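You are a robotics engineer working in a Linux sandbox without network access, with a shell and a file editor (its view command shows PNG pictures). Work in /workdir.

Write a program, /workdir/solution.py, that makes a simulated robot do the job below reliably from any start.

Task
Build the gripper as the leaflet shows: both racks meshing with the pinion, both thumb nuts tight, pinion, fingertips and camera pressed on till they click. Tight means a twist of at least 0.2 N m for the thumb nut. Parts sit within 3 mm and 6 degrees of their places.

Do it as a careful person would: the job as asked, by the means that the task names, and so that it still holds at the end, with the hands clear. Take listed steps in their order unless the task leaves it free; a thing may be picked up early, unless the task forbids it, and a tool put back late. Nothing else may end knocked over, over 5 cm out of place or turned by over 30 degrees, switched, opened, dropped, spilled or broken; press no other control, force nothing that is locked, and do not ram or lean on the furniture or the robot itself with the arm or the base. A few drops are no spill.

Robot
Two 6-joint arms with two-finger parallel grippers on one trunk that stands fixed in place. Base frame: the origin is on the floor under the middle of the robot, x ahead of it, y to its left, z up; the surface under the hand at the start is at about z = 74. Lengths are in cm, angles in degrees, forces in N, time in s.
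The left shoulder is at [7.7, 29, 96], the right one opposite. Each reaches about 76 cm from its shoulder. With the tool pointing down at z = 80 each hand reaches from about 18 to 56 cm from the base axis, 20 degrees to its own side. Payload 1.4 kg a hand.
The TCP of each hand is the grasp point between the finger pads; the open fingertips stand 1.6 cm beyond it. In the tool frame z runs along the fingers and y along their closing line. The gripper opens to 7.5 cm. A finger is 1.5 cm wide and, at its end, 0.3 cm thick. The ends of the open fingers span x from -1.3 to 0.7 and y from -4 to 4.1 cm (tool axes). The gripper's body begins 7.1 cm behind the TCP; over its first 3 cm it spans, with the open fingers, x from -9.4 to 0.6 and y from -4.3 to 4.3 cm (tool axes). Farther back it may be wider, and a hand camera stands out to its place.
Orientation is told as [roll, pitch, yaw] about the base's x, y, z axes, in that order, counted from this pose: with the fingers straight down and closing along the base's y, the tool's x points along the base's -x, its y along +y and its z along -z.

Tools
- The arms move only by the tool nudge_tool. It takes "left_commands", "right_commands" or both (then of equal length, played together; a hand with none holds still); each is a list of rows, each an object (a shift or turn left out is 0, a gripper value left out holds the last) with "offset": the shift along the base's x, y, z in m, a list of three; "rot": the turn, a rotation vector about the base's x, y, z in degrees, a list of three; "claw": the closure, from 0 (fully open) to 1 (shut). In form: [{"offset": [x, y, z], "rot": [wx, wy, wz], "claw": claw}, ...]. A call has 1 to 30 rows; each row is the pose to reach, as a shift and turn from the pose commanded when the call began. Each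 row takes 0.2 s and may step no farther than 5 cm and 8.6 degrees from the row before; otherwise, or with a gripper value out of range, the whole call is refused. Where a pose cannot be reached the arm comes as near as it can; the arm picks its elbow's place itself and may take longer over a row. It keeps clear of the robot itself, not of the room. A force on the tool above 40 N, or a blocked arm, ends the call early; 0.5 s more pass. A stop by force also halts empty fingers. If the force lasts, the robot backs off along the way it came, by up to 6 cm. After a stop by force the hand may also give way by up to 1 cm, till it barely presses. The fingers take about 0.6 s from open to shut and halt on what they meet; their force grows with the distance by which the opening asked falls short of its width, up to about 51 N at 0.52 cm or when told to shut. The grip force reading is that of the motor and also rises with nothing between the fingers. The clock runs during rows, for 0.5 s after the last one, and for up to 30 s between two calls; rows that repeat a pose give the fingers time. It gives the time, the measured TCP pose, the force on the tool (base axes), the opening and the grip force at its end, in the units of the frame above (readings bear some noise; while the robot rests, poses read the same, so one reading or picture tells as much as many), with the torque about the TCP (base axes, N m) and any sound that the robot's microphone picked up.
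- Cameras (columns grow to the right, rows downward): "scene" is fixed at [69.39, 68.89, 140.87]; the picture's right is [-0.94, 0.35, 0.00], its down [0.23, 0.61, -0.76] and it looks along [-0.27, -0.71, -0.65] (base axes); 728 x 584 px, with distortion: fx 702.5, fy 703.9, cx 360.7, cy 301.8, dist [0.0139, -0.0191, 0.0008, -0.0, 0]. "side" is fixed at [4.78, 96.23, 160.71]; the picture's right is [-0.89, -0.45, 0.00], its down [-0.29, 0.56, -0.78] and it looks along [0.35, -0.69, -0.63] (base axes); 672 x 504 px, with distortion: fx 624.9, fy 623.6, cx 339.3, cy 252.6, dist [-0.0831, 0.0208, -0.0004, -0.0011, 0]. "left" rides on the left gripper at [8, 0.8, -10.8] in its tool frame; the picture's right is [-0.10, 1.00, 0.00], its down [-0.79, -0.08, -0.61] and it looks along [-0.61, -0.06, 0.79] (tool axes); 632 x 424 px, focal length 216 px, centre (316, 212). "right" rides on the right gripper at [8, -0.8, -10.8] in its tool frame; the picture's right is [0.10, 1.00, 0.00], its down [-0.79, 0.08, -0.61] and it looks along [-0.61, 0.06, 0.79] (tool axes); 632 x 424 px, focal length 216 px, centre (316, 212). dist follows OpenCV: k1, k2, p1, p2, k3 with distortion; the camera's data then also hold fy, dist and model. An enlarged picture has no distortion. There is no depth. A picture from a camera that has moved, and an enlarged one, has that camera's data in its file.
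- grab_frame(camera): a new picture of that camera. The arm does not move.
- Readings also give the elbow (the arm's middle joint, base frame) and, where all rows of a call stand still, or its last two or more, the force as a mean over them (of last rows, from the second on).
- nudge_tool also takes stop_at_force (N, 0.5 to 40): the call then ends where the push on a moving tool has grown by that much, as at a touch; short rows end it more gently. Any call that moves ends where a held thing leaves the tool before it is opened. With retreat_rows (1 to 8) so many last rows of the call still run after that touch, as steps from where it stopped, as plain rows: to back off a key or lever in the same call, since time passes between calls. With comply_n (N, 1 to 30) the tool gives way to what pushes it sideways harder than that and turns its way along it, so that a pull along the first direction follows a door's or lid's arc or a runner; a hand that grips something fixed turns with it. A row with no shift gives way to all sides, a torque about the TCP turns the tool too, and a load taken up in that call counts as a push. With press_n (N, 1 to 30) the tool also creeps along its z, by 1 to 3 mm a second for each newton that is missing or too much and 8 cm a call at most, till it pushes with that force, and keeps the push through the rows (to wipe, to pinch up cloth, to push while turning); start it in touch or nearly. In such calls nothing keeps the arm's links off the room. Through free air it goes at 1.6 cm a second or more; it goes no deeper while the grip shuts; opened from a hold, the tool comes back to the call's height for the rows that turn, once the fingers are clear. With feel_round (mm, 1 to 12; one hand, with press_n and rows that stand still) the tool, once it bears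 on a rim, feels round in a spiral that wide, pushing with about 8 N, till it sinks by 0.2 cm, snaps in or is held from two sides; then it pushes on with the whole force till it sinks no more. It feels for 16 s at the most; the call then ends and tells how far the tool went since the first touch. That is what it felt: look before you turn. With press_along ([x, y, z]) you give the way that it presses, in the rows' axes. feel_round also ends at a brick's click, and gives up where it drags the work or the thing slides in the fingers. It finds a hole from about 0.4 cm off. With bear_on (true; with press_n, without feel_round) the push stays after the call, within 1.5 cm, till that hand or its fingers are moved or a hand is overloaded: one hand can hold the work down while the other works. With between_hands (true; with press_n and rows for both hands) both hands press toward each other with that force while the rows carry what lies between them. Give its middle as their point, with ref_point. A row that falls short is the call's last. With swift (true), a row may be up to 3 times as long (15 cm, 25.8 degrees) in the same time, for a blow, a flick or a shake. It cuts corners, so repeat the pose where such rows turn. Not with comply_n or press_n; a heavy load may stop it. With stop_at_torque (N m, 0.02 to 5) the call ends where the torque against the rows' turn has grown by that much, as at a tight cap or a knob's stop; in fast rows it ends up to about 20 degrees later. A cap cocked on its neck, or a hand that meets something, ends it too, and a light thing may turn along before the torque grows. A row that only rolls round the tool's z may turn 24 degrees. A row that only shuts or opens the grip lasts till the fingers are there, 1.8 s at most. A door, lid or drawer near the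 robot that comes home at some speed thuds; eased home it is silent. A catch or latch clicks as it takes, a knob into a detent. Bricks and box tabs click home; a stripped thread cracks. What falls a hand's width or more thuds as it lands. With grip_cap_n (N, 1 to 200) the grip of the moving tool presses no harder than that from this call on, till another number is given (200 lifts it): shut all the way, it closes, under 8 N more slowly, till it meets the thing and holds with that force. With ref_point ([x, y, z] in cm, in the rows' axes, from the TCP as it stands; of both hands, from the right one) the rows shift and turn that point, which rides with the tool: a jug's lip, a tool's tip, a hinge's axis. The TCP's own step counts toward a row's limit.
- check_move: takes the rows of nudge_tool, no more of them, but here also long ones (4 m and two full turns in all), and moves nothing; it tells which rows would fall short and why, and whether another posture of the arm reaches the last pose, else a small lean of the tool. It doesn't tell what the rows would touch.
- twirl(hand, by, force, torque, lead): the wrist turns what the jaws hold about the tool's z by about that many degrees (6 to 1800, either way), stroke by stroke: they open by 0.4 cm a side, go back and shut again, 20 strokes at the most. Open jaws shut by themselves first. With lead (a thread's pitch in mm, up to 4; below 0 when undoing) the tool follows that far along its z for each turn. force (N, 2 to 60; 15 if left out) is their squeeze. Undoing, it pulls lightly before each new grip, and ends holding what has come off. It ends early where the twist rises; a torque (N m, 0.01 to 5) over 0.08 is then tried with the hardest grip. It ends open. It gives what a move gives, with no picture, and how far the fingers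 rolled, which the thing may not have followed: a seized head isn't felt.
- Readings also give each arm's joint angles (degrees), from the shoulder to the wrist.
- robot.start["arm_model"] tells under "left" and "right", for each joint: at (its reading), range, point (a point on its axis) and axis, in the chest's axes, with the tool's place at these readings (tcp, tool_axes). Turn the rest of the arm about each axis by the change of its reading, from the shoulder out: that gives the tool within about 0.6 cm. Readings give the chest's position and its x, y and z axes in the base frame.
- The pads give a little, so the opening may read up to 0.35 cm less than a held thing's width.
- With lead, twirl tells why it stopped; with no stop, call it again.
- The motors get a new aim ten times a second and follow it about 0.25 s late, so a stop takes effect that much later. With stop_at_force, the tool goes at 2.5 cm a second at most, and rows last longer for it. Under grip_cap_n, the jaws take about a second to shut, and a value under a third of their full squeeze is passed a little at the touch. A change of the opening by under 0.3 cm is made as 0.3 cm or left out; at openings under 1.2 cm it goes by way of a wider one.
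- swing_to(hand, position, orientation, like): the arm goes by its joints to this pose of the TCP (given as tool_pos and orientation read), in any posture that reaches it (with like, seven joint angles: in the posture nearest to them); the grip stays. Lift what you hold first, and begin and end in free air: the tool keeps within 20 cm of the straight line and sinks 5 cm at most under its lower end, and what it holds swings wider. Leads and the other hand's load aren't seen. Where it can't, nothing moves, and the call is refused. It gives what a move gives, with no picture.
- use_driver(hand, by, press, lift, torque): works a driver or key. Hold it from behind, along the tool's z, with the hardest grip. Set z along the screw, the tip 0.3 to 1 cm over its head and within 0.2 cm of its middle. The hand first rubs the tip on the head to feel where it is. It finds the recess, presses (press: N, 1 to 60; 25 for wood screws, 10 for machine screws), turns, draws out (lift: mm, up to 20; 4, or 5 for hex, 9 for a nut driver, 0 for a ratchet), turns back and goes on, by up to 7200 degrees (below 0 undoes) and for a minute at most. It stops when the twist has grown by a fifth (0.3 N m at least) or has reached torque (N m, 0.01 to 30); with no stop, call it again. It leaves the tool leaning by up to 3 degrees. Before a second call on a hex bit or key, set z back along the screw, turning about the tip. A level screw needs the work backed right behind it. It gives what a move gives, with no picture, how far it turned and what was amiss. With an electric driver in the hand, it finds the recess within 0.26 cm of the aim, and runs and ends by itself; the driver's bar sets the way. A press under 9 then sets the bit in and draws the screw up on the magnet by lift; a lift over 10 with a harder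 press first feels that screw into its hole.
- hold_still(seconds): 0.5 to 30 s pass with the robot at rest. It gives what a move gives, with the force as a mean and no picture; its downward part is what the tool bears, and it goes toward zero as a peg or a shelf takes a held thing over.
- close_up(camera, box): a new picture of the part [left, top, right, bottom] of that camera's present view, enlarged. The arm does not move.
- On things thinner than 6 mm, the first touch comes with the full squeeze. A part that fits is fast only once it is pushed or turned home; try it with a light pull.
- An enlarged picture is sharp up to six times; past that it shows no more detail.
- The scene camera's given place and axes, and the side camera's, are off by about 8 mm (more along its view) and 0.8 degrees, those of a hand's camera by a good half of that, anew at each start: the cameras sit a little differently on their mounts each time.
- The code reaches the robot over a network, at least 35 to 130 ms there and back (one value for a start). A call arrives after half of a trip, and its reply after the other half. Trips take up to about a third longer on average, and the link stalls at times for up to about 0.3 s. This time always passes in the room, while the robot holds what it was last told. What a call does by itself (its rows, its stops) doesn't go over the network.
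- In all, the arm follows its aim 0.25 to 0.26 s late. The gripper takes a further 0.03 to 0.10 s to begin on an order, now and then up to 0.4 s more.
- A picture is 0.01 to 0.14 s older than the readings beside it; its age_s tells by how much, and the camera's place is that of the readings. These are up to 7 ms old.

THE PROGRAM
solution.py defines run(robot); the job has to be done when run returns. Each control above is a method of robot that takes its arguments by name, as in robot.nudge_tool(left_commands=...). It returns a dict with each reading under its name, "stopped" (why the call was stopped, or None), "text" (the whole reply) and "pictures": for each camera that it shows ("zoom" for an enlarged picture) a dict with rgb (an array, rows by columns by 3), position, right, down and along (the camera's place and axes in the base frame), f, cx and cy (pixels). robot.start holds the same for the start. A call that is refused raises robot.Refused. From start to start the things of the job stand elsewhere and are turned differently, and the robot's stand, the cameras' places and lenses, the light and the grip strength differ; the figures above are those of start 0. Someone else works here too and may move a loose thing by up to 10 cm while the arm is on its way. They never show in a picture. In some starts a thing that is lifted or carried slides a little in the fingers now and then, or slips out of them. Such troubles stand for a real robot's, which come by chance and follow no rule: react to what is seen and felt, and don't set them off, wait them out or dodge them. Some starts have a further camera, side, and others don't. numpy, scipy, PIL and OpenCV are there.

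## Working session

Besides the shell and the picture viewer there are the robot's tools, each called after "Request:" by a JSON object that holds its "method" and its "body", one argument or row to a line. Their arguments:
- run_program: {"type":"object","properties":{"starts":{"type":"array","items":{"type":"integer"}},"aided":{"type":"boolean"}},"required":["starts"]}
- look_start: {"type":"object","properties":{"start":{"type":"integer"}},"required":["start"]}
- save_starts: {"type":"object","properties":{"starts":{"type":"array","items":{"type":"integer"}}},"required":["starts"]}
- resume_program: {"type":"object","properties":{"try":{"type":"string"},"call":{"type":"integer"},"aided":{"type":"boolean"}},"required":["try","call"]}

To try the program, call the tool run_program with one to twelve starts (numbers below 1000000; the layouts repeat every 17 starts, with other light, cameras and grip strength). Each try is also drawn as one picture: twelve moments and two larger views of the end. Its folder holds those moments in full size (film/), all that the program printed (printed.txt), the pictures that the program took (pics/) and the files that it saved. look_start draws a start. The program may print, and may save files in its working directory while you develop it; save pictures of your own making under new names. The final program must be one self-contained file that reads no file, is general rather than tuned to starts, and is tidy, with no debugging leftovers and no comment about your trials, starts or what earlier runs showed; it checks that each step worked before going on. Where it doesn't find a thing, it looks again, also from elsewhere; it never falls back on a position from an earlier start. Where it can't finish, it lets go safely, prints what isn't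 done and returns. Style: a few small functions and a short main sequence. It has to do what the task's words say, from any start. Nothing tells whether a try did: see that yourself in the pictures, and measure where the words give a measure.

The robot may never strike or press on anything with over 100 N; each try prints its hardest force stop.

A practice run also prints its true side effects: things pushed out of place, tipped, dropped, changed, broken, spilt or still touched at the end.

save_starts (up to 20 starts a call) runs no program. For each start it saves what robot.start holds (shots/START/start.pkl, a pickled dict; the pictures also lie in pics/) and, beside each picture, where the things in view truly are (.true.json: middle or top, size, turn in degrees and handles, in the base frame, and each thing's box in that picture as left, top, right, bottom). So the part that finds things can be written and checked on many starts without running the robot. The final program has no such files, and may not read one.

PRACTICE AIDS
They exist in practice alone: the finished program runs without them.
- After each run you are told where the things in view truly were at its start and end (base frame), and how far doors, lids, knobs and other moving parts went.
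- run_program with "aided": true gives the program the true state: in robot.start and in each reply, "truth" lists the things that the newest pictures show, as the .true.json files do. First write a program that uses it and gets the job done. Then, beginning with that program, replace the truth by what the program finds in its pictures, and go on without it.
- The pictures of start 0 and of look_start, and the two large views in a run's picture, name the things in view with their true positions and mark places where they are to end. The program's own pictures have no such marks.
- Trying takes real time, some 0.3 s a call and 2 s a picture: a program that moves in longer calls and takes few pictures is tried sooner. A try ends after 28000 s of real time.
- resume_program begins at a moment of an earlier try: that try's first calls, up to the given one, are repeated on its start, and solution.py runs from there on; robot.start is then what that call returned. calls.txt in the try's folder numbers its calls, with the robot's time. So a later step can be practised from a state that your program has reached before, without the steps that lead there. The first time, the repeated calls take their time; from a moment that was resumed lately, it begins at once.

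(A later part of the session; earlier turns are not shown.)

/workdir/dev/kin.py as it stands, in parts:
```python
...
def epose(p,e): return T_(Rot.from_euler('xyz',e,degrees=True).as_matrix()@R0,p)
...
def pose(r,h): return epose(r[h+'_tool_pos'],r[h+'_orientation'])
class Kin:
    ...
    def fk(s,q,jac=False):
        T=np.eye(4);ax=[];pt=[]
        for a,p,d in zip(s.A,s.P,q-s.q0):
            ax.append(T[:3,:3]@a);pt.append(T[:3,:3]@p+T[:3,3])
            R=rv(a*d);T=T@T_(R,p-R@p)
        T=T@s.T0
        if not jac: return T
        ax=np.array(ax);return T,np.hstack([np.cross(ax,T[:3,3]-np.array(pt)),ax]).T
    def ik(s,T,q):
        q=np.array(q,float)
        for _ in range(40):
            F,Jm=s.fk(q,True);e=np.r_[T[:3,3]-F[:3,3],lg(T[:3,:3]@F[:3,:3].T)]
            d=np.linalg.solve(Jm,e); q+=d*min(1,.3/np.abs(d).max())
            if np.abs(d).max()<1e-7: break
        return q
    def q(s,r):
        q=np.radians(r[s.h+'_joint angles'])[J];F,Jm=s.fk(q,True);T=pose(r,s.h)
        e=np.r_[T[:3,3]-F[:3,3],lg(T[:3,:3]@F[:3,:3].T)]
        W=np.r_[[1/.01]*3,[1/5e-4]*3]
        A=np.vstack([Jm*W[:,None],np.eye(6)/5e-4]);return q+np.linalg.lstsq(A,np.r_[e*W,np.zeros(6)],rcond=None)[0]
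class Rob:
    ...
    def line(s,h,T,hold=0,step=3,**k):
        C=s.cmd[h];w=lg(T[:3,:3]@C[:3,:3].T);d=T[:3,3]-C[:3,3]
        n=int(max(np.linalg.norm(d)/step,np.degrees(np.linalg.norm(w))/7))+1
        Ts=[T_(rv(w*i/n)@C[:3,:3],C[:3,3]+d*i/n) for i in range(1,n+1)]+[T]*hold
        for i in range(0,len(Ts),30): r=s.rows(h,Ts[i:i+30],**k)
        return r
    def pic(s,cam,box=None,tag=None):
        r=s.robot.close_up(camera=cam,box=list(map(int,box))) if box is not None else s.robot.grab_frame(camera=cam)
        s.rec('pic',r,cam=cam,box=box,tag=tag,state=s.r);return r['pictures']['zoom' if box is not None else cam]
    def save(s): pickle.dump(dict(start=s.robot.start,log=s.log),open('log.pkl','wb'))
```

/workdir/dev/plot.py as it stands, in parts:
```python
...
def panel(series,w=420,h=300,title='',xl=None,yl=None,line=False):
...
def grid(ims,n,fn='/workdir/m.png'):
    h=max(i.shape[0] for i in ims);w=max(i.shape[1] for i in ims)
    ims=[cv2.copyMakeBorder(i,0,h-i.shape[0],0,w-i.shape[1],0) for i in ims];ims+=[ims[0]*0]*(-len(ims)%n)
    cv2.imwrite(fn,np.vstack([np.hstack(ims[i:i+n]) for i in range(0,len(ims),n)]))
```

View /workdir/m.png

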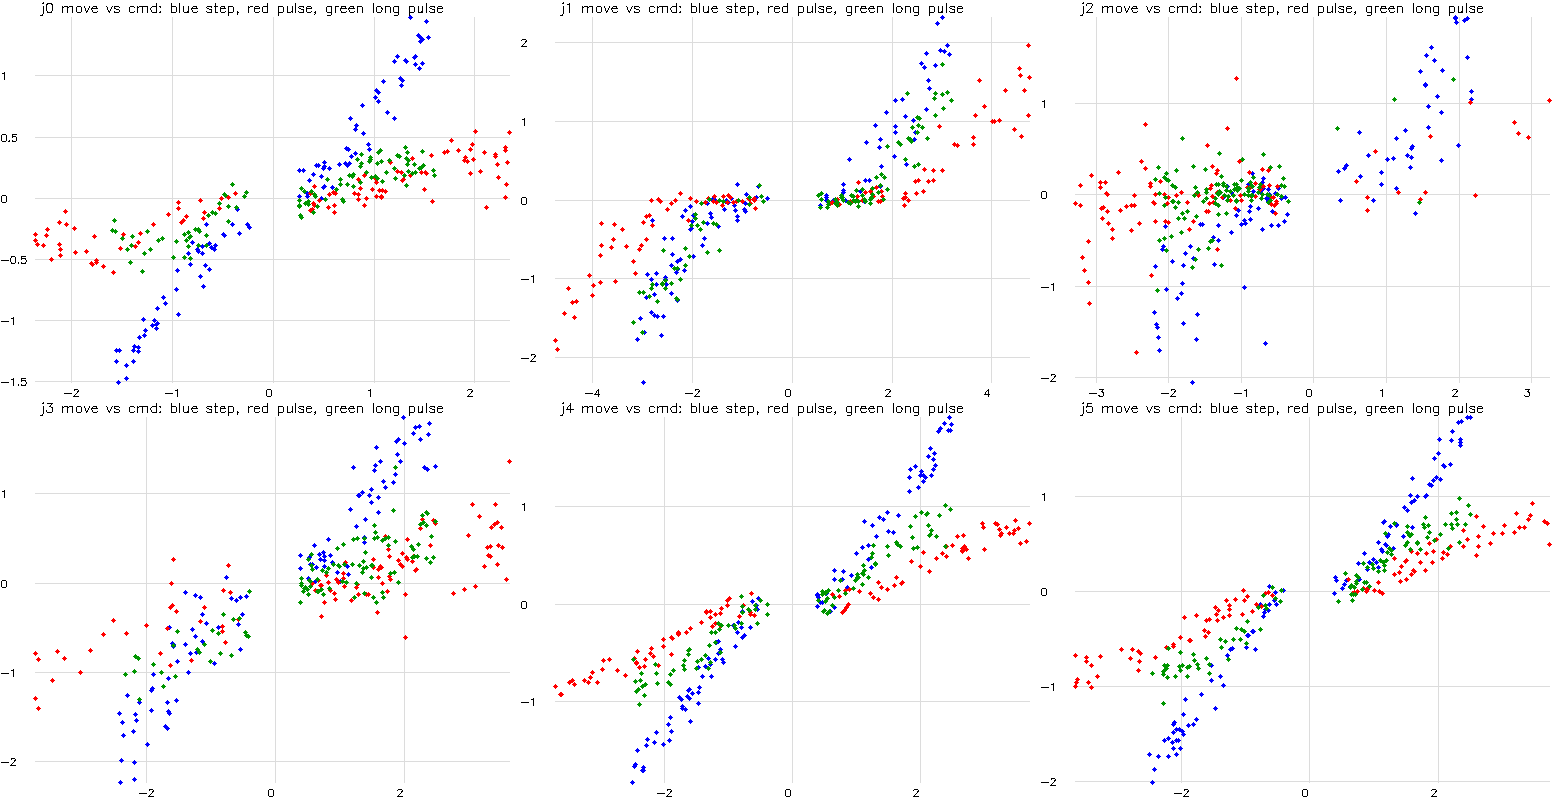

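```bash
cd /workdir; cat > dev/a3.py <<'EOF'
from kin import *
from plot import *
import glob
L=pickle.load(open('/workdir/runs/005_start0/log.pkl','rb'));k=Kin(L['start'],'left')
Q=[];C=[];Tq=[]
for e in L['log']:
    r=e['r'];q=k.q(r);Q.append(q);C.append(k.ik(e['cmd']['left'],q))
    F,Jm=k.fk(q,True);Jm[:3]/=100
    Tq.append(Jm.T@np.r_[r['left_wrist_force'],r['left_torque']])
Q=np.degrees(Q-C[0]);C=np.degrees(C-C[0]);n=np.arange(len(Q));Tq=np.array(Tq)
kp=np.array([80,80,80,10,10,10])
grid([panel([(n,Q[:,j]),(n,C[:,j]),(n,Q[:,j]-np.degrees(Tq[:,j]/kp[j]))][:2],760,260,f'j{j}',line=True,yl=(-2.2,2.2)) for j in range(6)],2)
EOF
python3 dev/a3.py
```

```text
(no output)
```

View /workdir/m.png

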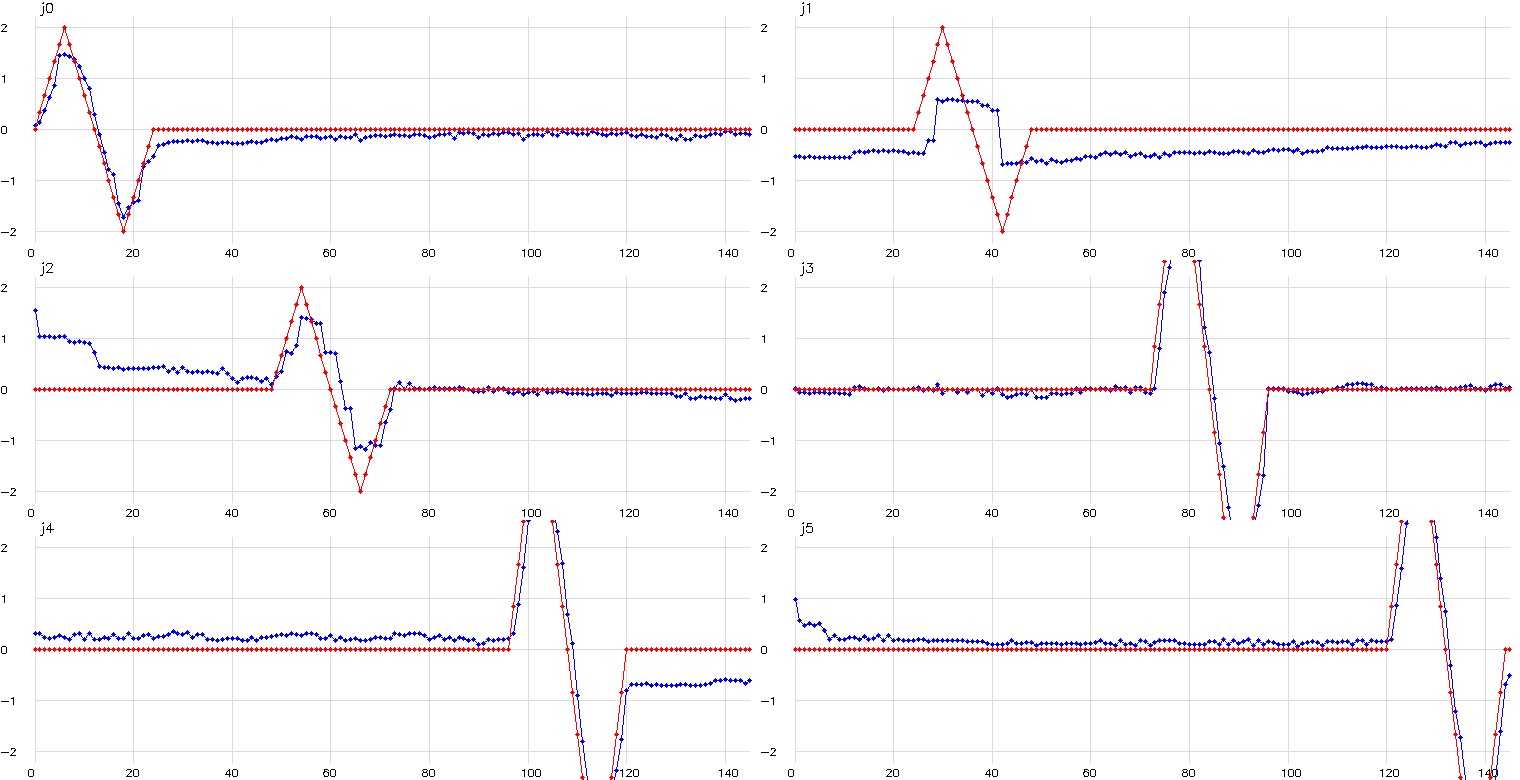

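```bash
cd /workdir; cat >> dev/kin.py <<'EOF'
def project(pic,P):
    d=np.atleast_2d(P)-pic['position'];z=d@pic['along']
    return np.c_[pic['cx']+pic['f']*(d@pic['right'])/z,pic['cy']+pic.get('fy',pic['f'])*(d@pic['down'])/z]
def boxat(uv,zoom=6,W=632,H=424):
    w,h=W/zoom,H/zoom;l=np.clip(uv[0]-w/2,0,W-w);t=np.clip(uv[1]-h/2,0,H-h)
    return [round(l),round(t),round(l+w),round(t+h)]
EOF
cat > solution.py <<'EOF'
import sys; sys.path.insert(0,'/workdir/dev')
from kin import *
def run(robot):
    b=Rob(robot)
    tr=robot.start['truth'];print(str(tr)[:200])
    get=lambda n,i=0:[t for t in tr if t['name']==n][i]
    def views(h,t,yaws,zoom=6,up=3.0,back=2.5):
        for y in yaws:
            c=np.array(t['centre']);T=epose([c[0],c[1],max(t['foot_top_z'][1]+up,80)],[0,0,y]);T[:3,3]-=back*T[:3,0]
            C=b.cmd[h].copy();C[2,3]=87;b.line(h,C);U=T.copy();U[2,3]=87;b.line(h,U);b.line(h,T,hold=1)
            p=b.pic(h,tag=(t['name'],'full'))
            b.pic(h,boxat(project(p,c)[0],zoom),tag=(t['name'],'zoom'))
    b.line('right',epose([30,-30,96],[0,0,0]))
    views('left',get('gripper body'),[-70,-20,30,70],2.2,back=0)
    views('left',get('servo'),[-70,0,60],3)
    views('left',get('gear rack',1),[-70,-20,30,70],2.6)
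    views('left',get('ball bearing'),[0,60],4)
    views('left',get('black spacer',1),[0,60],4)
    views('left',get('wrist camera'),[-90,-30,30,80],4)
    views('left',get('thumb nut'),[-60,0],4)
    views('left',get('brass pinion'),[-60,0],4)
    b.line('left',epose([30,30,96],[0,0,0]))
    views('right',get('cover plate'),[-60,10,80],2)
    views('right',get('gripper finger'),[-80,-20,40,90],2.6)
    views('right',get('rubber fingertip'),[-80,-20,40,90],4)
    b.save()
EOF
```

```text
(no output)
```

Request:
{"method": "run_program", "body": {
  "starts": [0],
  "aided": true
}}

```text
start 0: the program ran to its end; ended at 181 s after 172 calls; force stops 0; side effects: none; picture: runs/007_start0/film.png
truly, at the start (base frame, cm): gripper body middle [48.7, 13.7, 77.8], turned -6.0 degrees; servo middle [28.4, 26.9, 76.2], turned 175.0 degrees; ball bearing middle [43.9, 23.8, 75.5], turned -61.0 degrees; cover plate middle [42.3, -5.3, 75.7], turned 12.0 degrees; gear rack middle [62.2, 8.8, 76.4], turned 173.0 degrees; black spacer middle [62.6, 23.7, 75.1], turned 83.0 degrees; gripper finger middle [44.4, -17.9, 77.0], turned 67.0 degrees; gear rack middle [38.5, 37.7, 76.4], turned 85.0 degrees; black spacer middle [48.1, 28.9, 75.1], turned -94.0 degrees; gripper finger middle [56.6, -5.5, 77.0], turned 88.0 degrees; brass pinion middle [32.0, 0.2, 74.9], turned -159.0 degrees; thumb nut middle [34.0, 10.2, 74.6], turned -147.0 degrees; rubber fingertip middle [37.3, -14.3, 74.7], turned -119.0 degrees; thumb nut middle [63.0, -6.6, 74.6], turned 66.0 degrees; rubber fingertip middle [47.9, -31.1, 74.7], turned -46.0 degrees; wrist camera middle [38.3, 20.7, 74.8], turned 76.0 degrees
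truly, at the end (base frame, cm): gripper body middle [48.7, 13.7, 77.8], turned -6.0 degrees; servo middle [28.4, 26.9, 76.2], turned 175.0 degrees; ball bearing middle [43.9, 23.8, 75.5], turned -61.0 degrees; cover plate middle [42.3, -5.3, 75.7], turned 12.0 degrees; gear rack middle [62.2, 8.8, 76.4], turned 173.0 degrees; black spacer middle [62.6, 23.7, 75.1], turned 83.0 degrees; gripper finger middle [44.4, -17.9, 77.0], turned 67.0 degrees; gear rack middle [38.5, 37.7, 76.4], turned 85.0 degrees; black spacer middle [48.1, 28.9, 75.1], turned -94.0 degrees; gripper finger middle [56.6, -5.5, 77.0], turned 88.0 degrees; brass pinion middle [32.0, 0.2, 74.9], turned -159.0 degrees; thumb nut middle [34.0, 10.2, 74.6], turned -147.0 degrees; rubber fingertip middle [37.3, -14.3, 74.7], turned -119.0 degrees; thumb nut middle [63.0, -6.6, 74.6], turned 66.0 degrees; rubber fingertip middle [47.9, -31.1, 74.7], turned -46.0 degrees; wrist camera middle [30.9, 15.1, 74.8], turned 42.0 degrees
[{'name': 'gripper body', 'centre': [48.7, 13.7, 77.8], 'size': [13.2, 7.7, 7.5], 'yaw': -6.0, 'tilt': 0, 'foot_top_z': [74.0, 81.5]}, {'name': 'servo', 'centre': [28.4, 26.9, 76.2], 'size': [5.4, 2.0
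```

```bash
cd /workdir; cat > dev/a4.py <<'EOF'
from kin import *
from plot import *
L=pickle.load(open('/workdir/runs/007_start0/log.pkl','rb'))
Z=[e for e in L['log'] if e['kind']=='pic' and e['tag'][1]=='zoom']
ims=[]
for i,e in enumerate(Z):
    im=cv2.resize(e['r']['pictures']['zoom']['rgb'][...,::-1],(316,212),interpolation=cv2.INTER_AREA);cv2.putText(im,str(i),(3,20),0,.7,(0,255,255),2);ims.append(im)
grid(ims,6)
EOF
python3 dev/a4.py
```

```text
(no output)
```

View /workdir/m.png

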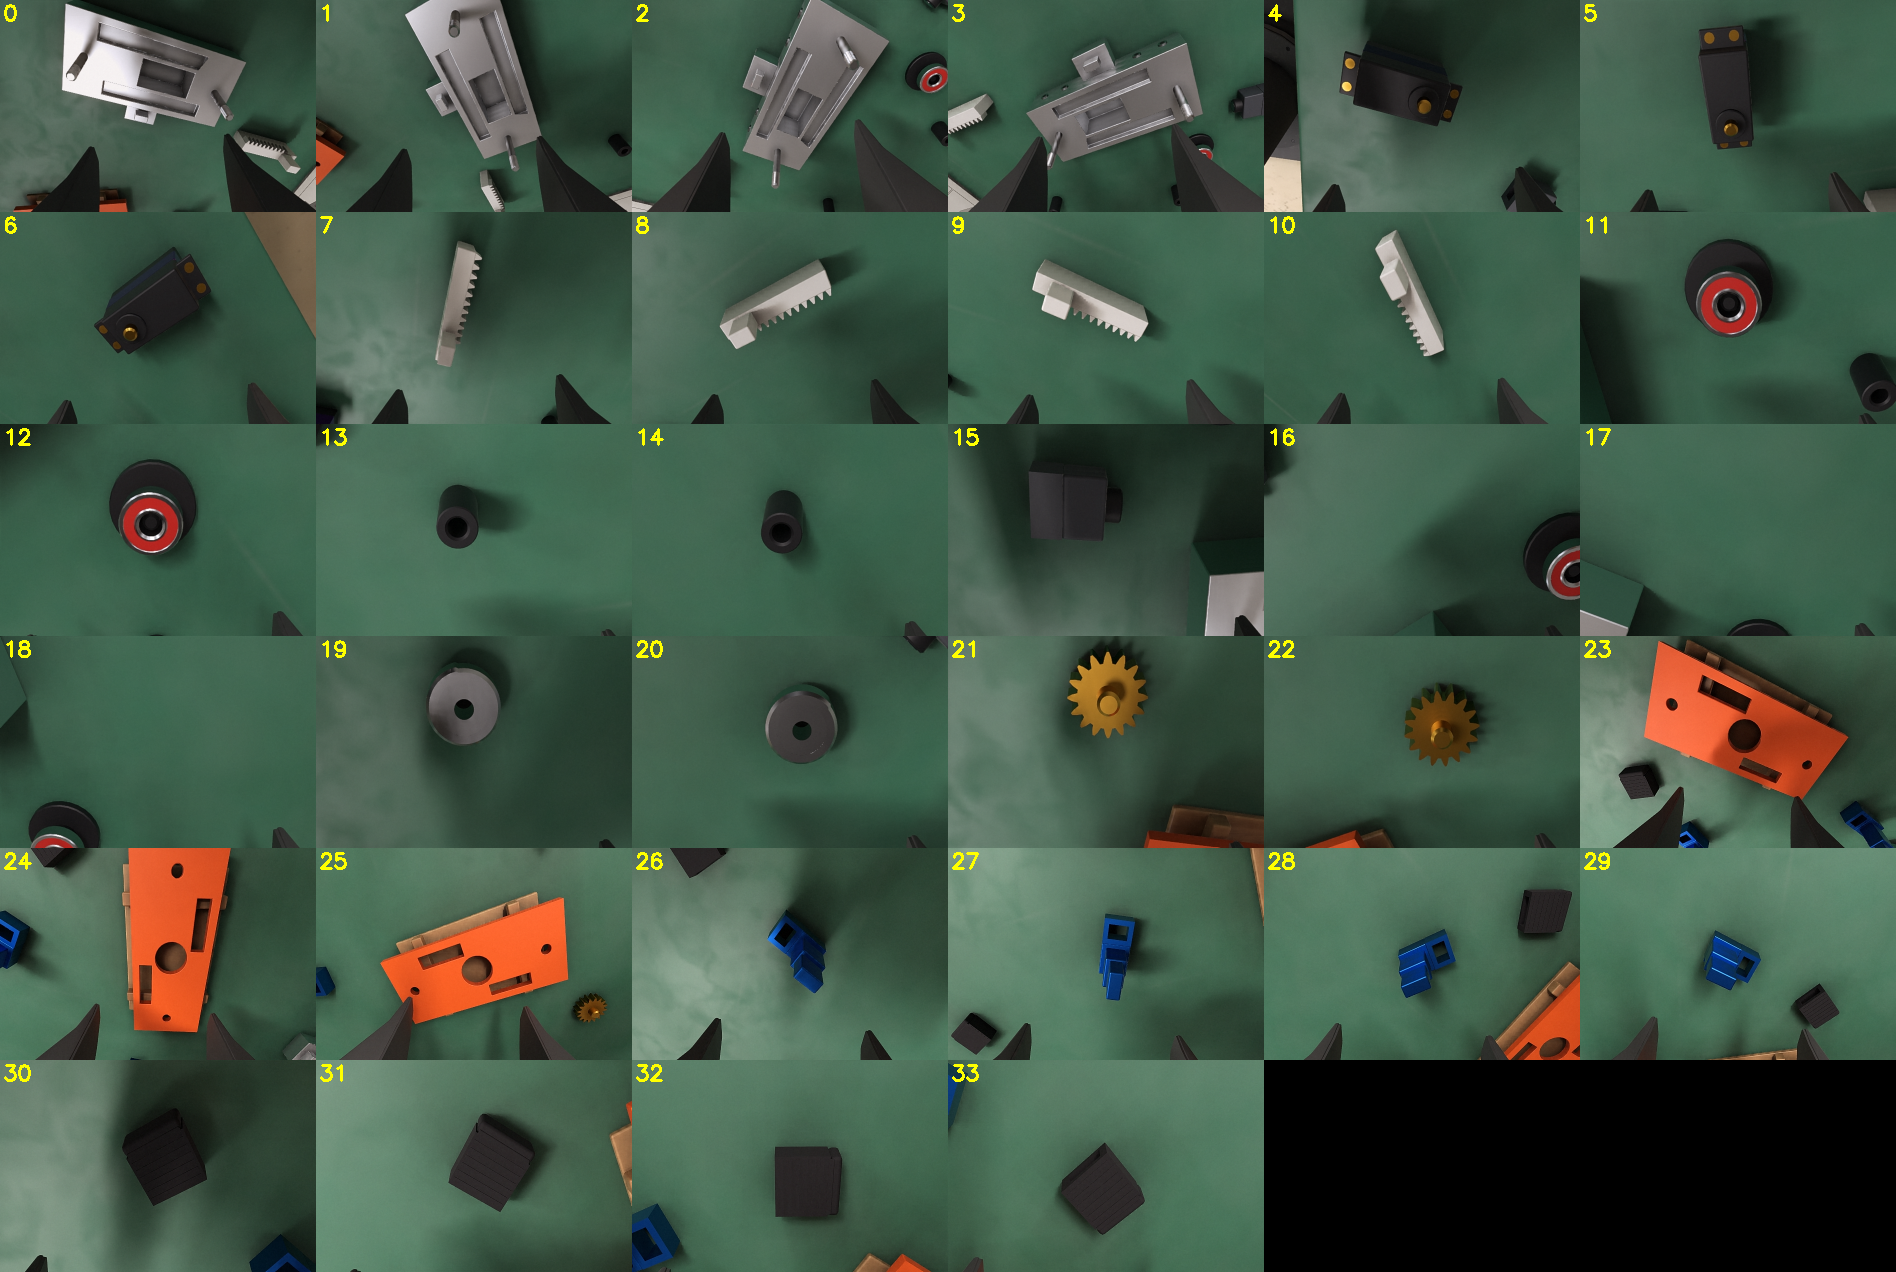

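```bash
cd /workdir; cat > solution.py <<'EOF'
import sys; sys.path.insert(0,'/workdir/dev')
from kin import *
def run(robot):
    b=Rob(robot)
    tr=robot.start['truth']
    def views(h,n,i,yaws,zoom=6,z=80.5,back=2.5,pitch=-28):
        nonlocal tr
        t=[t for t in tr if t['name']==n][i]
        for y in yaws:
          for _ in range(2):
            c=np.array(t['centre']);T=epose([c[0],c[1],z],[0,pitch,y]);T[:2,3]+=back*T[:2,0]
            C=b.cmd[h].copy();C[2,3]=88;b.line(h,C);U=T.copy();U[2,3]=88;b.line(h,U);b.line(h,T,hold=1)
            p=b.pic(h,tag=(t['name'],'full'))
            now=[x for x in b.log[-1]['r']['truth'] if x['name']==n]
            if not now: break
            t=min(now,key=lambda x:np.linalg.norm(np.array(x['centre'])-c))
            if np.linalg.norm(t['centre']-c)<1: break
          b.pic(h,boxat(project(p,c)[0],zoom),tag=(t['name'],'zoom'))
    b.line('right',epose([30,-35,96],[0,0,0]))
    views('left','gripper body',0,[-60,0,70],1.8,z=85,back=0)
    views('left','gear rack',1,[-30,10,70],2.6)
    views('left','ball bearing',0,[30],4)
    views('left','black spacer',1,[0],4)
    views('left','wrist camera',0,[-70,-30,20,60],4,z=79.5)
    views('left','thumb nut',0,[-60],4,z=79)
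    views('left','brass pinion',0,[-60],4,z=79)
    b.line('left',epose([30,35,96],[0,0,0]))
    views('right','gripper finger',0,[-50,-20,40,70],2.6,z=82.5)
    views('right','rubber fingertip',1,[-60,-30,20,50],4,z=79)
    b.line('right',epose([40,-14,95],[0,0,0]))
    b.pic('right',tag=('own',7.5));b.pic('right',[158,150,474,362],tag=('own',7.5))
    b.line('left',epose([38,6,90],[0,-35,-90]))
    for cl,yaw in ((0,0),(.7,0),(.7,45),(.7,90),(1,90),(1,0)):
        b.line('right',epose([40,-14,92],[0,0,yaw]),claw=cl,hold=4)
        p=b.pic('left',tag=('other','full'));b.pic('left',boxat(project(p,pose(b.r,'right')[:3,3]+[0,0,4])[0],2),tag=('other','zoom'))
        b.pic('right',[210,150,422,292],tag=('own',cl))
    b.save()
EOF
```

```text
(no output)
```

Request:
{"method": "run_program", "body": {
  "starts": [0],
  "aided": true
}}

```text
start 0: the program ran to its end; ended at 138 s after 144 calls; force stops 0; side effects: none; picture: runs/008_start0/film.png
truly, at the start (base frame, cm): gripper body middle [48.7, 13.7, 77.8], turned -6.0 degrees; servo middle [28.4, 26.9, 76.2], turned 175.0 degrees; ball bearing middle [43.9, 23.8, 75.5], turned -61.0 degrees; cover plate middle [42.3, -5.3, 75.7], turned 12.0 degrees; gear rack middle [62.2, 8.8, 76.4], turned 173.0 degrees; black spacer middle [62.6, 23.7, 75.1], turned 83.0 degrees; gripper finger middle [44.4, -17.9, 77.0], turned 67.0 degrees; gear rack middle [38.5, 37.7, 76.4], turned 85.0 degrees; black spacer middle [48.1, 28.9, 75.1], turned -94.0 degrees; gripper finger middle [56.6, -5.5, 77.0], turned 88.0 degrees; brass pinion middle [32.0, 0.2, 74.9], turned -159.0 degrees; thumb nut middle [34.0, 10.2, 74.6], turned -147.0 degrees; rubber fingertip middle [37.3, -14.3, 74.7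], turned -119.0 degrees; thumb nut middle [63.0, -6.6, 74.6], turned 66.0 degrees; rubber fingertip middle [47.9, -31.1, 74.7], turned -46.0 degrees; wrist camera middle [38.3, 20.7, 74.8], turned 76.0 degrees
truly, at the end (base frame, cm): gripper body middle [48.7, 13.7, 77.8], turned -6.0 degrees; servo middle [28.4, 26.9, 76.2], turned 175.0 degrees; ball bearing middle [43.9, 23.8, 75.5], turned -61.0 degrees; cover plate middle [42.3, -5.3, 75.7], turned 12.0 degrees; gear rack middle [62.2, 8.8, 76.4], turned 173.0 degrees; black spacer middle [62.6, 23.7, 75.1], turned 83.0 degrees; gripper finger middle [44.4, -17.9, 77.0], turned 67.0 degrees; gear rack middle [38.5, 37.7, 76.4], turned 85.0 degrees; black spacer middle [48.1, 28.9, 75.1], turned -94.0 degrees; gripper finger middle [56.6, -5.5, 77.0], turned 88.0 degrees; brass pinion middle [32.0, 0.2, 74.9], turned -159.0 degrees; thumb nut middle [37.3, 15.9, 74.6], turned -153.0 degrees; rubber fingertip middle [37.3, -14.3, 74.7], turned -119.0 degrees; thumb nut middle [63.0, -6.6, 74.6], turned 66.0 degrees; rubber fingertip middle [47.9, -31.1, 74.7], turned -46.0 degrees; wrist camera middle [38.3, 20.7, 74.8], turned 76.0 degrees
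```

```bash
cd /workdir; sed -i 's/007_start0/008_start0/' dev/a4.py; python3 dev/a4.py
```

```text
(no output)
```

View /workdir/m.png

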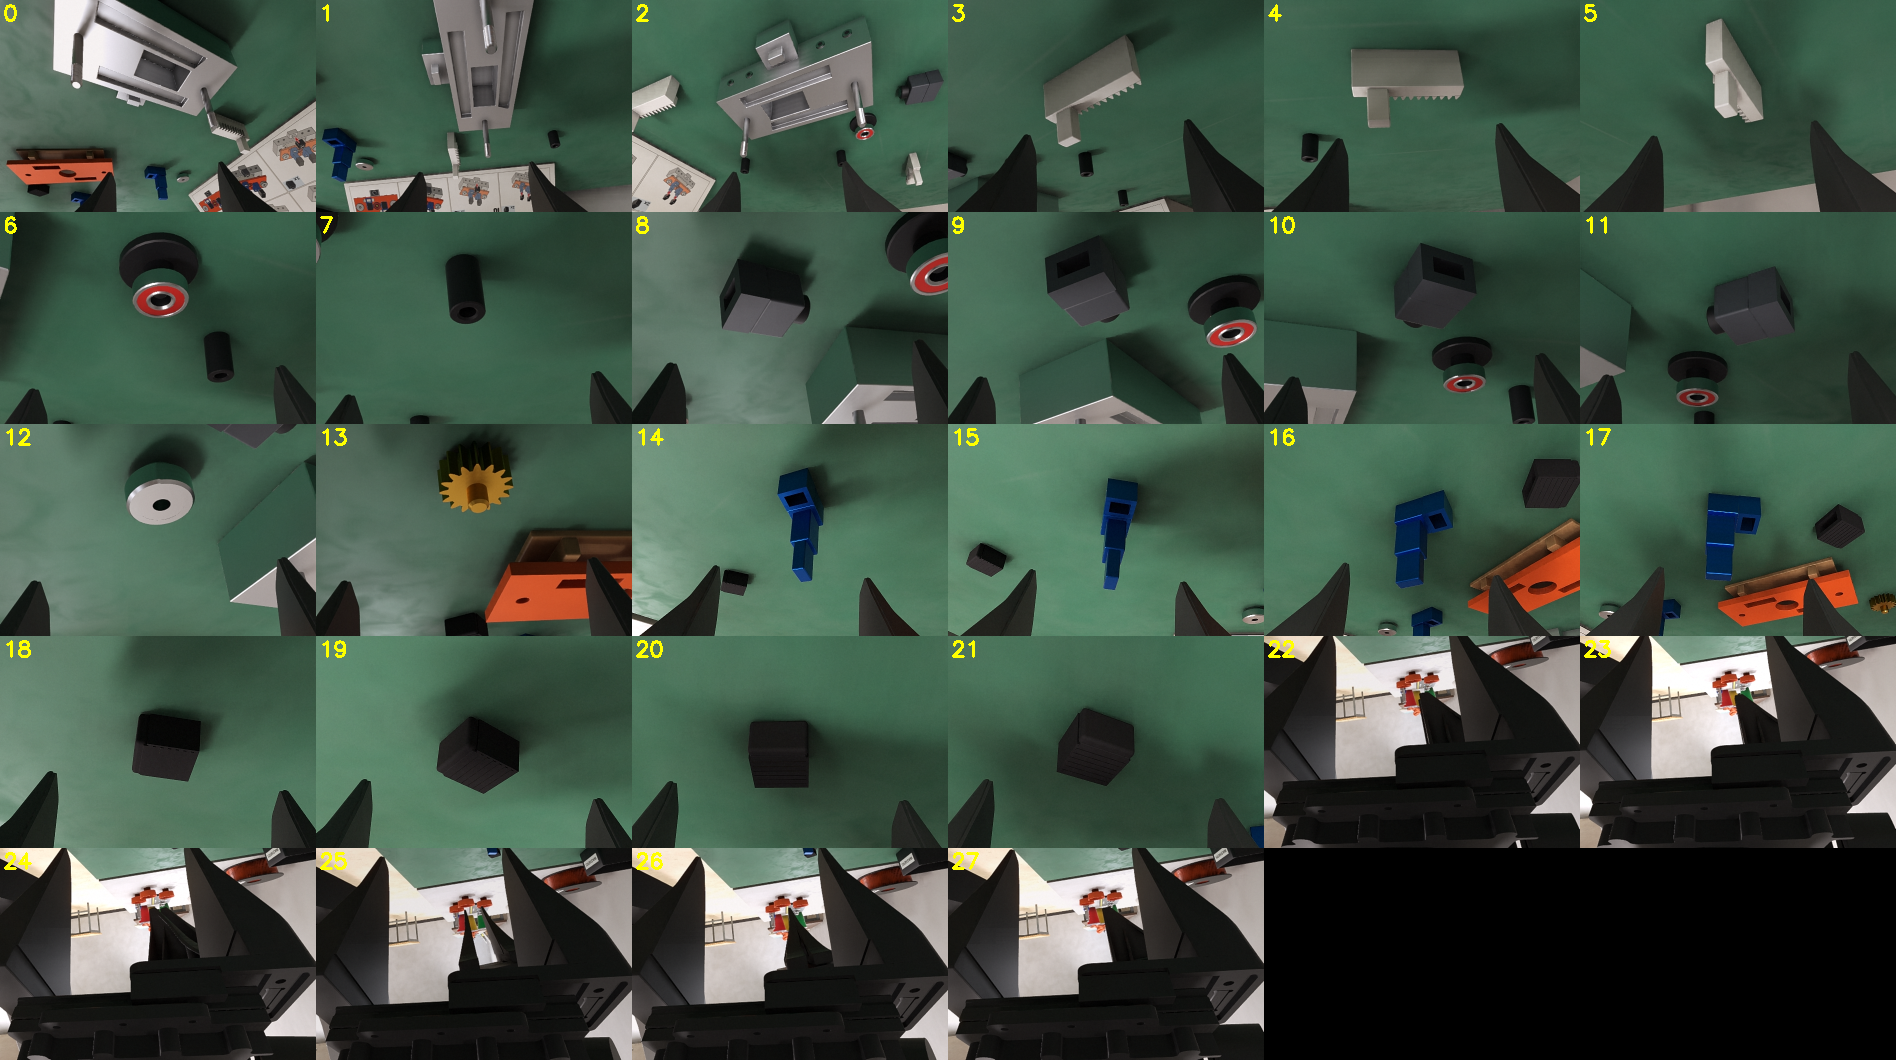

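```bash
cd /workdir; cat > dev/a5.py <<'EOF'
import numpy as np,cv2,json
from scipy.optimize import least_squares
np.set_printoptions(precision=2,suppress=True)
def setup(fn,corners,L,W,z):
    j=json.load(open(fn));K=np.array([[j['f'],0,j['cx']],[0,j['f'],j['cy']],[0,0,1]])
    def res(w):
        O=np.array([[L/2,-w/2,z],[-L/2,-w/2,z],[-L/2,w/2,z],[L/2,w/2,z]]);ok,r,t=cv2.solvePnP(O,np.array(corners,float),K,None,flags=cv2.SOLVEPNP_IPPE);r,t=cv2.solvePnPRefineLM(O,np.array(corners,float),K,None,r,t)
        return (cv2.projectPoints(O,r,t,K,None)[0][:,0]-corners).ravel(),r,t
    e,r,t=res(W);print('res',e)
    R=cv2.Rodrigues(r)[0];C=(-R.T@t).ravel();print('dist',np.linalg.norm(C),'expected',np.linalg.norm(np.array(j['position'])-[48.7,13.7,74]))
    ray=lambda uv:R.T@np.linalg.solve(K,[*uv,1])
    def on(uv,ax=2,v=z): d=ray(uv);return C+d*(v-C[ax])/d[ax]
    return on
on=setup('runs/001_start0/pics/006_zoom.json',[(56,251),(577,149),(651,311),(109,429)],13.2,5.8,3.2)
print('bottom',on((116,517),1,2.9),on((646,398),1,2.9))
for n,P in dict(pocket=[(217,274),(382,240),(407,304),(237,341)],g1=[(145,248),(469,179),(481,211),(157,280)],g2=[(234,349),(546,282),(561,317),(229,387)],stud=[(139,326),(560,236)]).items(): print(n,[on(p)[:2] for p in P])
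print('stud top',on((131,199),1,0),on((564,109),1,0),'thread',on((134,243),1,0))
for z in (2.2,2.4,3.2,3.4): print(z,'peg',[on(p,2,z)[:2] for p in [(283,174),(327,166),(333,180),(288,189)]],'bracket',[on(p,2,z)[:2] for p in [(247,193),(351,172)]])
on=setup('runs/001_start0/pics/007_zoom.json',[(71,417),(409,278),(509,369),(163,517)],13.2,5.8,.7)
for n,P in dict(s1=[(151,393),(241,360),(254,376),(165,411)],s2=[(330,409),(418,373),(432,387),(343,425)],h=[(153,450),(423,336),(142,450),(165,450)],c=[(254,392),(328,392)]).items(): print(n,[on(p)[:2] for p in P])
EOF
python3 dev/a5.py
cat > dev/show.py <<'EOF'
import sys,pickle,cv2,numpy as np
from plot import grid
def zooms(run):
    L=pickle.load(open(f'/workdir/runs/{run}_start0/log.pkl','rb'))
    return [e for e in L['log'] if e['kind']=='pic' and e['tag'][1]=='zoom']
if __name__=='__main__':
    ims=[];Z={}
    for a in sys.argv[2:]:
        run,i=a.split(':');z=Z.setdefault(run,zooms(run));im=z[int(i)]['r']['pictures']['zoom']['rgb'][...,::-1]
        im=(255*(im/255.)**.55).astype(np.uint8)[20:330,150:480];ims.append(cv2.resize(im,None,fx=1.5,fy=1.5,interpolation=cv2.INTER_CUBIC))
    grid(ims,int(sys.argv[1]))
EOF
python3 dev/show.py 4 007:4 007:7 008:4 007:29 007:32 008:19 008:9 007:15 008:12 008:13 008:17 007:27
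```

```text
res [ 281.82   51.07 -241.96  134.72 -306.32  -27.72  238.43 -127.37]
dist 2190.11175454973 expected 89.13814615527967
bottom [-295.61    2.9   592.45] [ 1452.24     2.9  -1865.41]
pocket [array([-17.46, -72.76]), array([-35.96,  28.86]), array([10.24, 38.31]), array([ 31.44, -67.49])]
g1 [array([ -38.38, -113.36]), array([-75.36,  84.83]), array([-52.84,  89.43]), array([ -15.2 , -109.57])]
g2 [array([ 37.17, -70.13]), array([ -0.89, 122.44]), array([ 24.52, 128.84]), array([ 64.89, -77.11])]
stud [array([  17.35, -125.54]), array([-32.77, 133.84])]
stud top [-367.45    0.    461.3 ] [  705.87     0.   -1336.44] thread [-350.07    0.    469.9 ]
2.2 peg [array([-84.67, -23.96]), array([-88.63,   2.66]), array([-78.77,   4.96]), array([-74.12, -22.39])] bracket [array([-72.78, -47.04]), array([-83.66,  16.23])]
2.4 peg [array([-84.8 , -23.91]), array([-88.76,   2.7 ]), array([-78.9 ,   4.99]), array([-74.25, -22.35])] bracket [array([-72.91, -47.  ]), array([-83.78,  16.27])]
3.2 peg [array([-85.3 , -23.75]), array([-89.26,   2.85]), array([-79.41,   5.14]), array([-74.76, -22.19])] bracket [array([-73.42, -46.82]), array([-84.29,  16.41])]
3.4 peg [array([-85.43, -23.71]), array([-89.39,   2.89]), array([-79.54,   5.18]), array([-74.89, -22.15])] bracket [array([-73.55, -46.78]), array([-84.42,  16.45])]
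res [ 159.45  -33.69  -85.62   71.57 -170.51   21.5    82.61  -92.62]
dist 425.0304114299411 expected 89.13814615527967
s1 [array([16.94, -5.28]), array([ 4.21, -5.33]), array([ 3.32, -2.75]), array([16.02, -2.41])]
s2 [array([-4.67,  4.82]), array([-17.43,   4.34]), array([-18.55,   6.74]), array([-5.57,  7.41])]
h [array([19.3 ,  1.89]), array([-19.8 ,  -0.07]), array([20.66,  1.39]), array([17.81,  2.43])]
c [array([ 4.06, -0.75]), array([-5.21,  2.61])]
```

View /workdir/m.png

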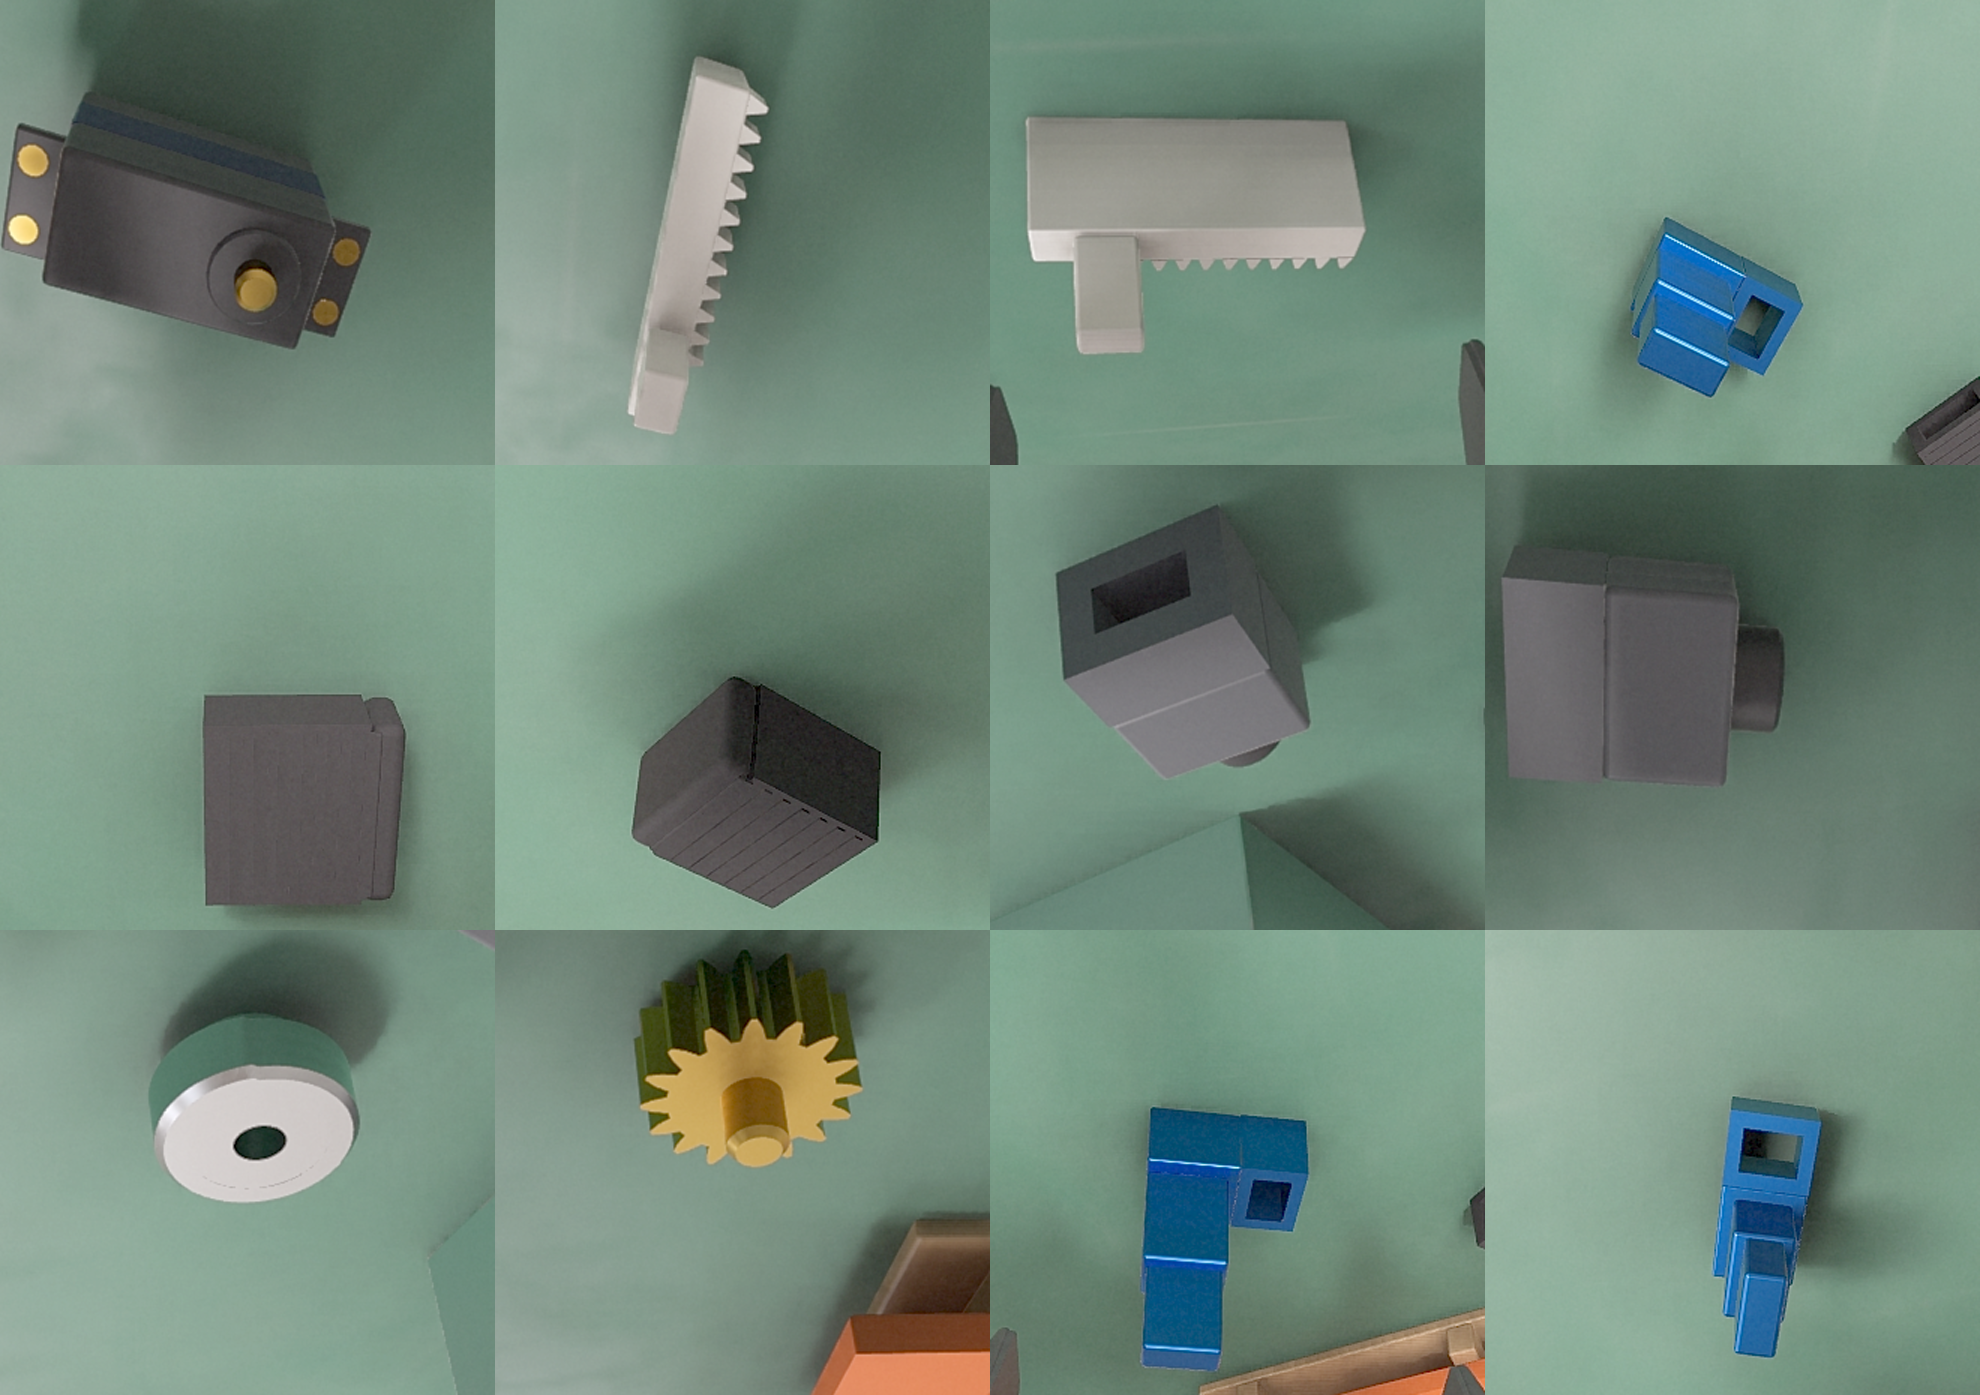

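```bash
cd /workdir; python3 - <<'EOF'
s=open('dev/a5.py').read()
a=s.index('def setup');b=s.index('    R=cv2.Rodrigues')
s=s[:a]+'''def setup(fn,corners,L,W,z,c=(48.7,13.7,74),yaw=-6):
    j=json.load(open(fn));K=np.array([[j['f'],0,j['cx']],[0,j['f'],j['cy']],[0,0,1]])
    Rc=np.array([j['right'],j['down'],j['along']]);r=cv2.Rodrigues(Rc@cv2.Rodrigues(np.radians([0,0,yaw*1.]))[0])[0];t=Rc@(np.array(c)-j['position'])
    O=np.array([[L/2,-W/2,z],[-L/2,-W/2,z],[-L/2,W/2,z],[L/2,W/2,z]])
    f=lambda x:(cv2.projectPoints(O,x[:3],x[3:],K,None)[0][:,0]-corners).ravel()
    o=least_squares(f,np.r_[r.ravel(),t]);r,t=o.x[:3],o.x[3:];print('res',o.fun)
'''+s[b:].replace("13.2,5.8,.7)","13.2,5.8,.7,(42.3,-5.3,75.4),12)")
open('dev/a5.py','w').write(s)
EOF
python3 dev/a5.py
```

```text
res [ 0.71  1.34 -1.01 -1.45  0.91  1.45 -0.63 -1.35]
dist 90.47553558119048 expected 89.13814615527967
bottom [6.58 2.9  0.04] [-6.59  2.9   0.19]
pocket [array([ 3.04, -1.14]), array([-1.09, -1.15]), array([-1.09,  1.05]), array([3.1, 1.1])]
g1 [array([ 4.51, -2.46]), array([-3.72, -2.57]), array([-3.68, -1.43]), array([ 4.47, -1.34])]
g2 [array([3.23, 1.33]), array([-4.49,  1.27]), array([-4.48,  2.45]), array([3.63, 2.45])]
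stud [array([ 5.22, -0.  ]), array([-5.28, -0.1 ])]
stud top [5.2  0.   7.45] [-5.22  0.    7.56] thread [5.2 0.  6. ]
2.2 peg [array([ 0.42, -4.98]), array([-0.71, -4.95]), array([-0.73, -4.43]), array([ 0.44, -4.43])] bracket [array([ 1.46, -4.57]), array([-1.24, -4.58])]
2.4 peg [array([ 0.47, -4.78]), array([-0.66, -4.75]), array([-0.68, -4.23]), array([ 0.48, -4.24])] bracket [array([ 1.5 , -4.38]), array([-1.19, -4.38])]
3.2 peg [array([ 0.66, -4.  ]), array([-0.46, -3.97]), array([-0.48, -3.46]), array([ 0.67, -3.46])] bracket [array([ 1.67, -3.6 ]), array([-0.98, -3.6 ])]
3.4 peg [array([ 0.7, -3.8]), array([-0.41, -3.77]), array([-0.43, -3.26]), array([ 0.72, -3.26])] bracket [array([ 1.72, -3.4 ]), array([-0.93, -3.41])]
res [-0.2  -0.23  0.26  0.25 -0.24 -0.26  0.19  0.23]
dist 104.46365264731362 expected 89.13814615527967
s1 [array([ 3.83, -2.5 ]), array([ 0.49, -2.33]), array([ 0.57, -1.39]), array([ 3.91, -1.47])]
s2 [array([-0.59,  1.38]), array([-3.99,  1.44]), array([-3.97,  2.28]), array([-0.5 ,  2.28])]
h [array([ 5.23, -0.03]), array([-5.22, -0.06]), array([ 5.52, -0.22]), array([4.91, 0.18])]
c [array([ 1. , -0.7]), array([-1.  ,  0.63])]
```

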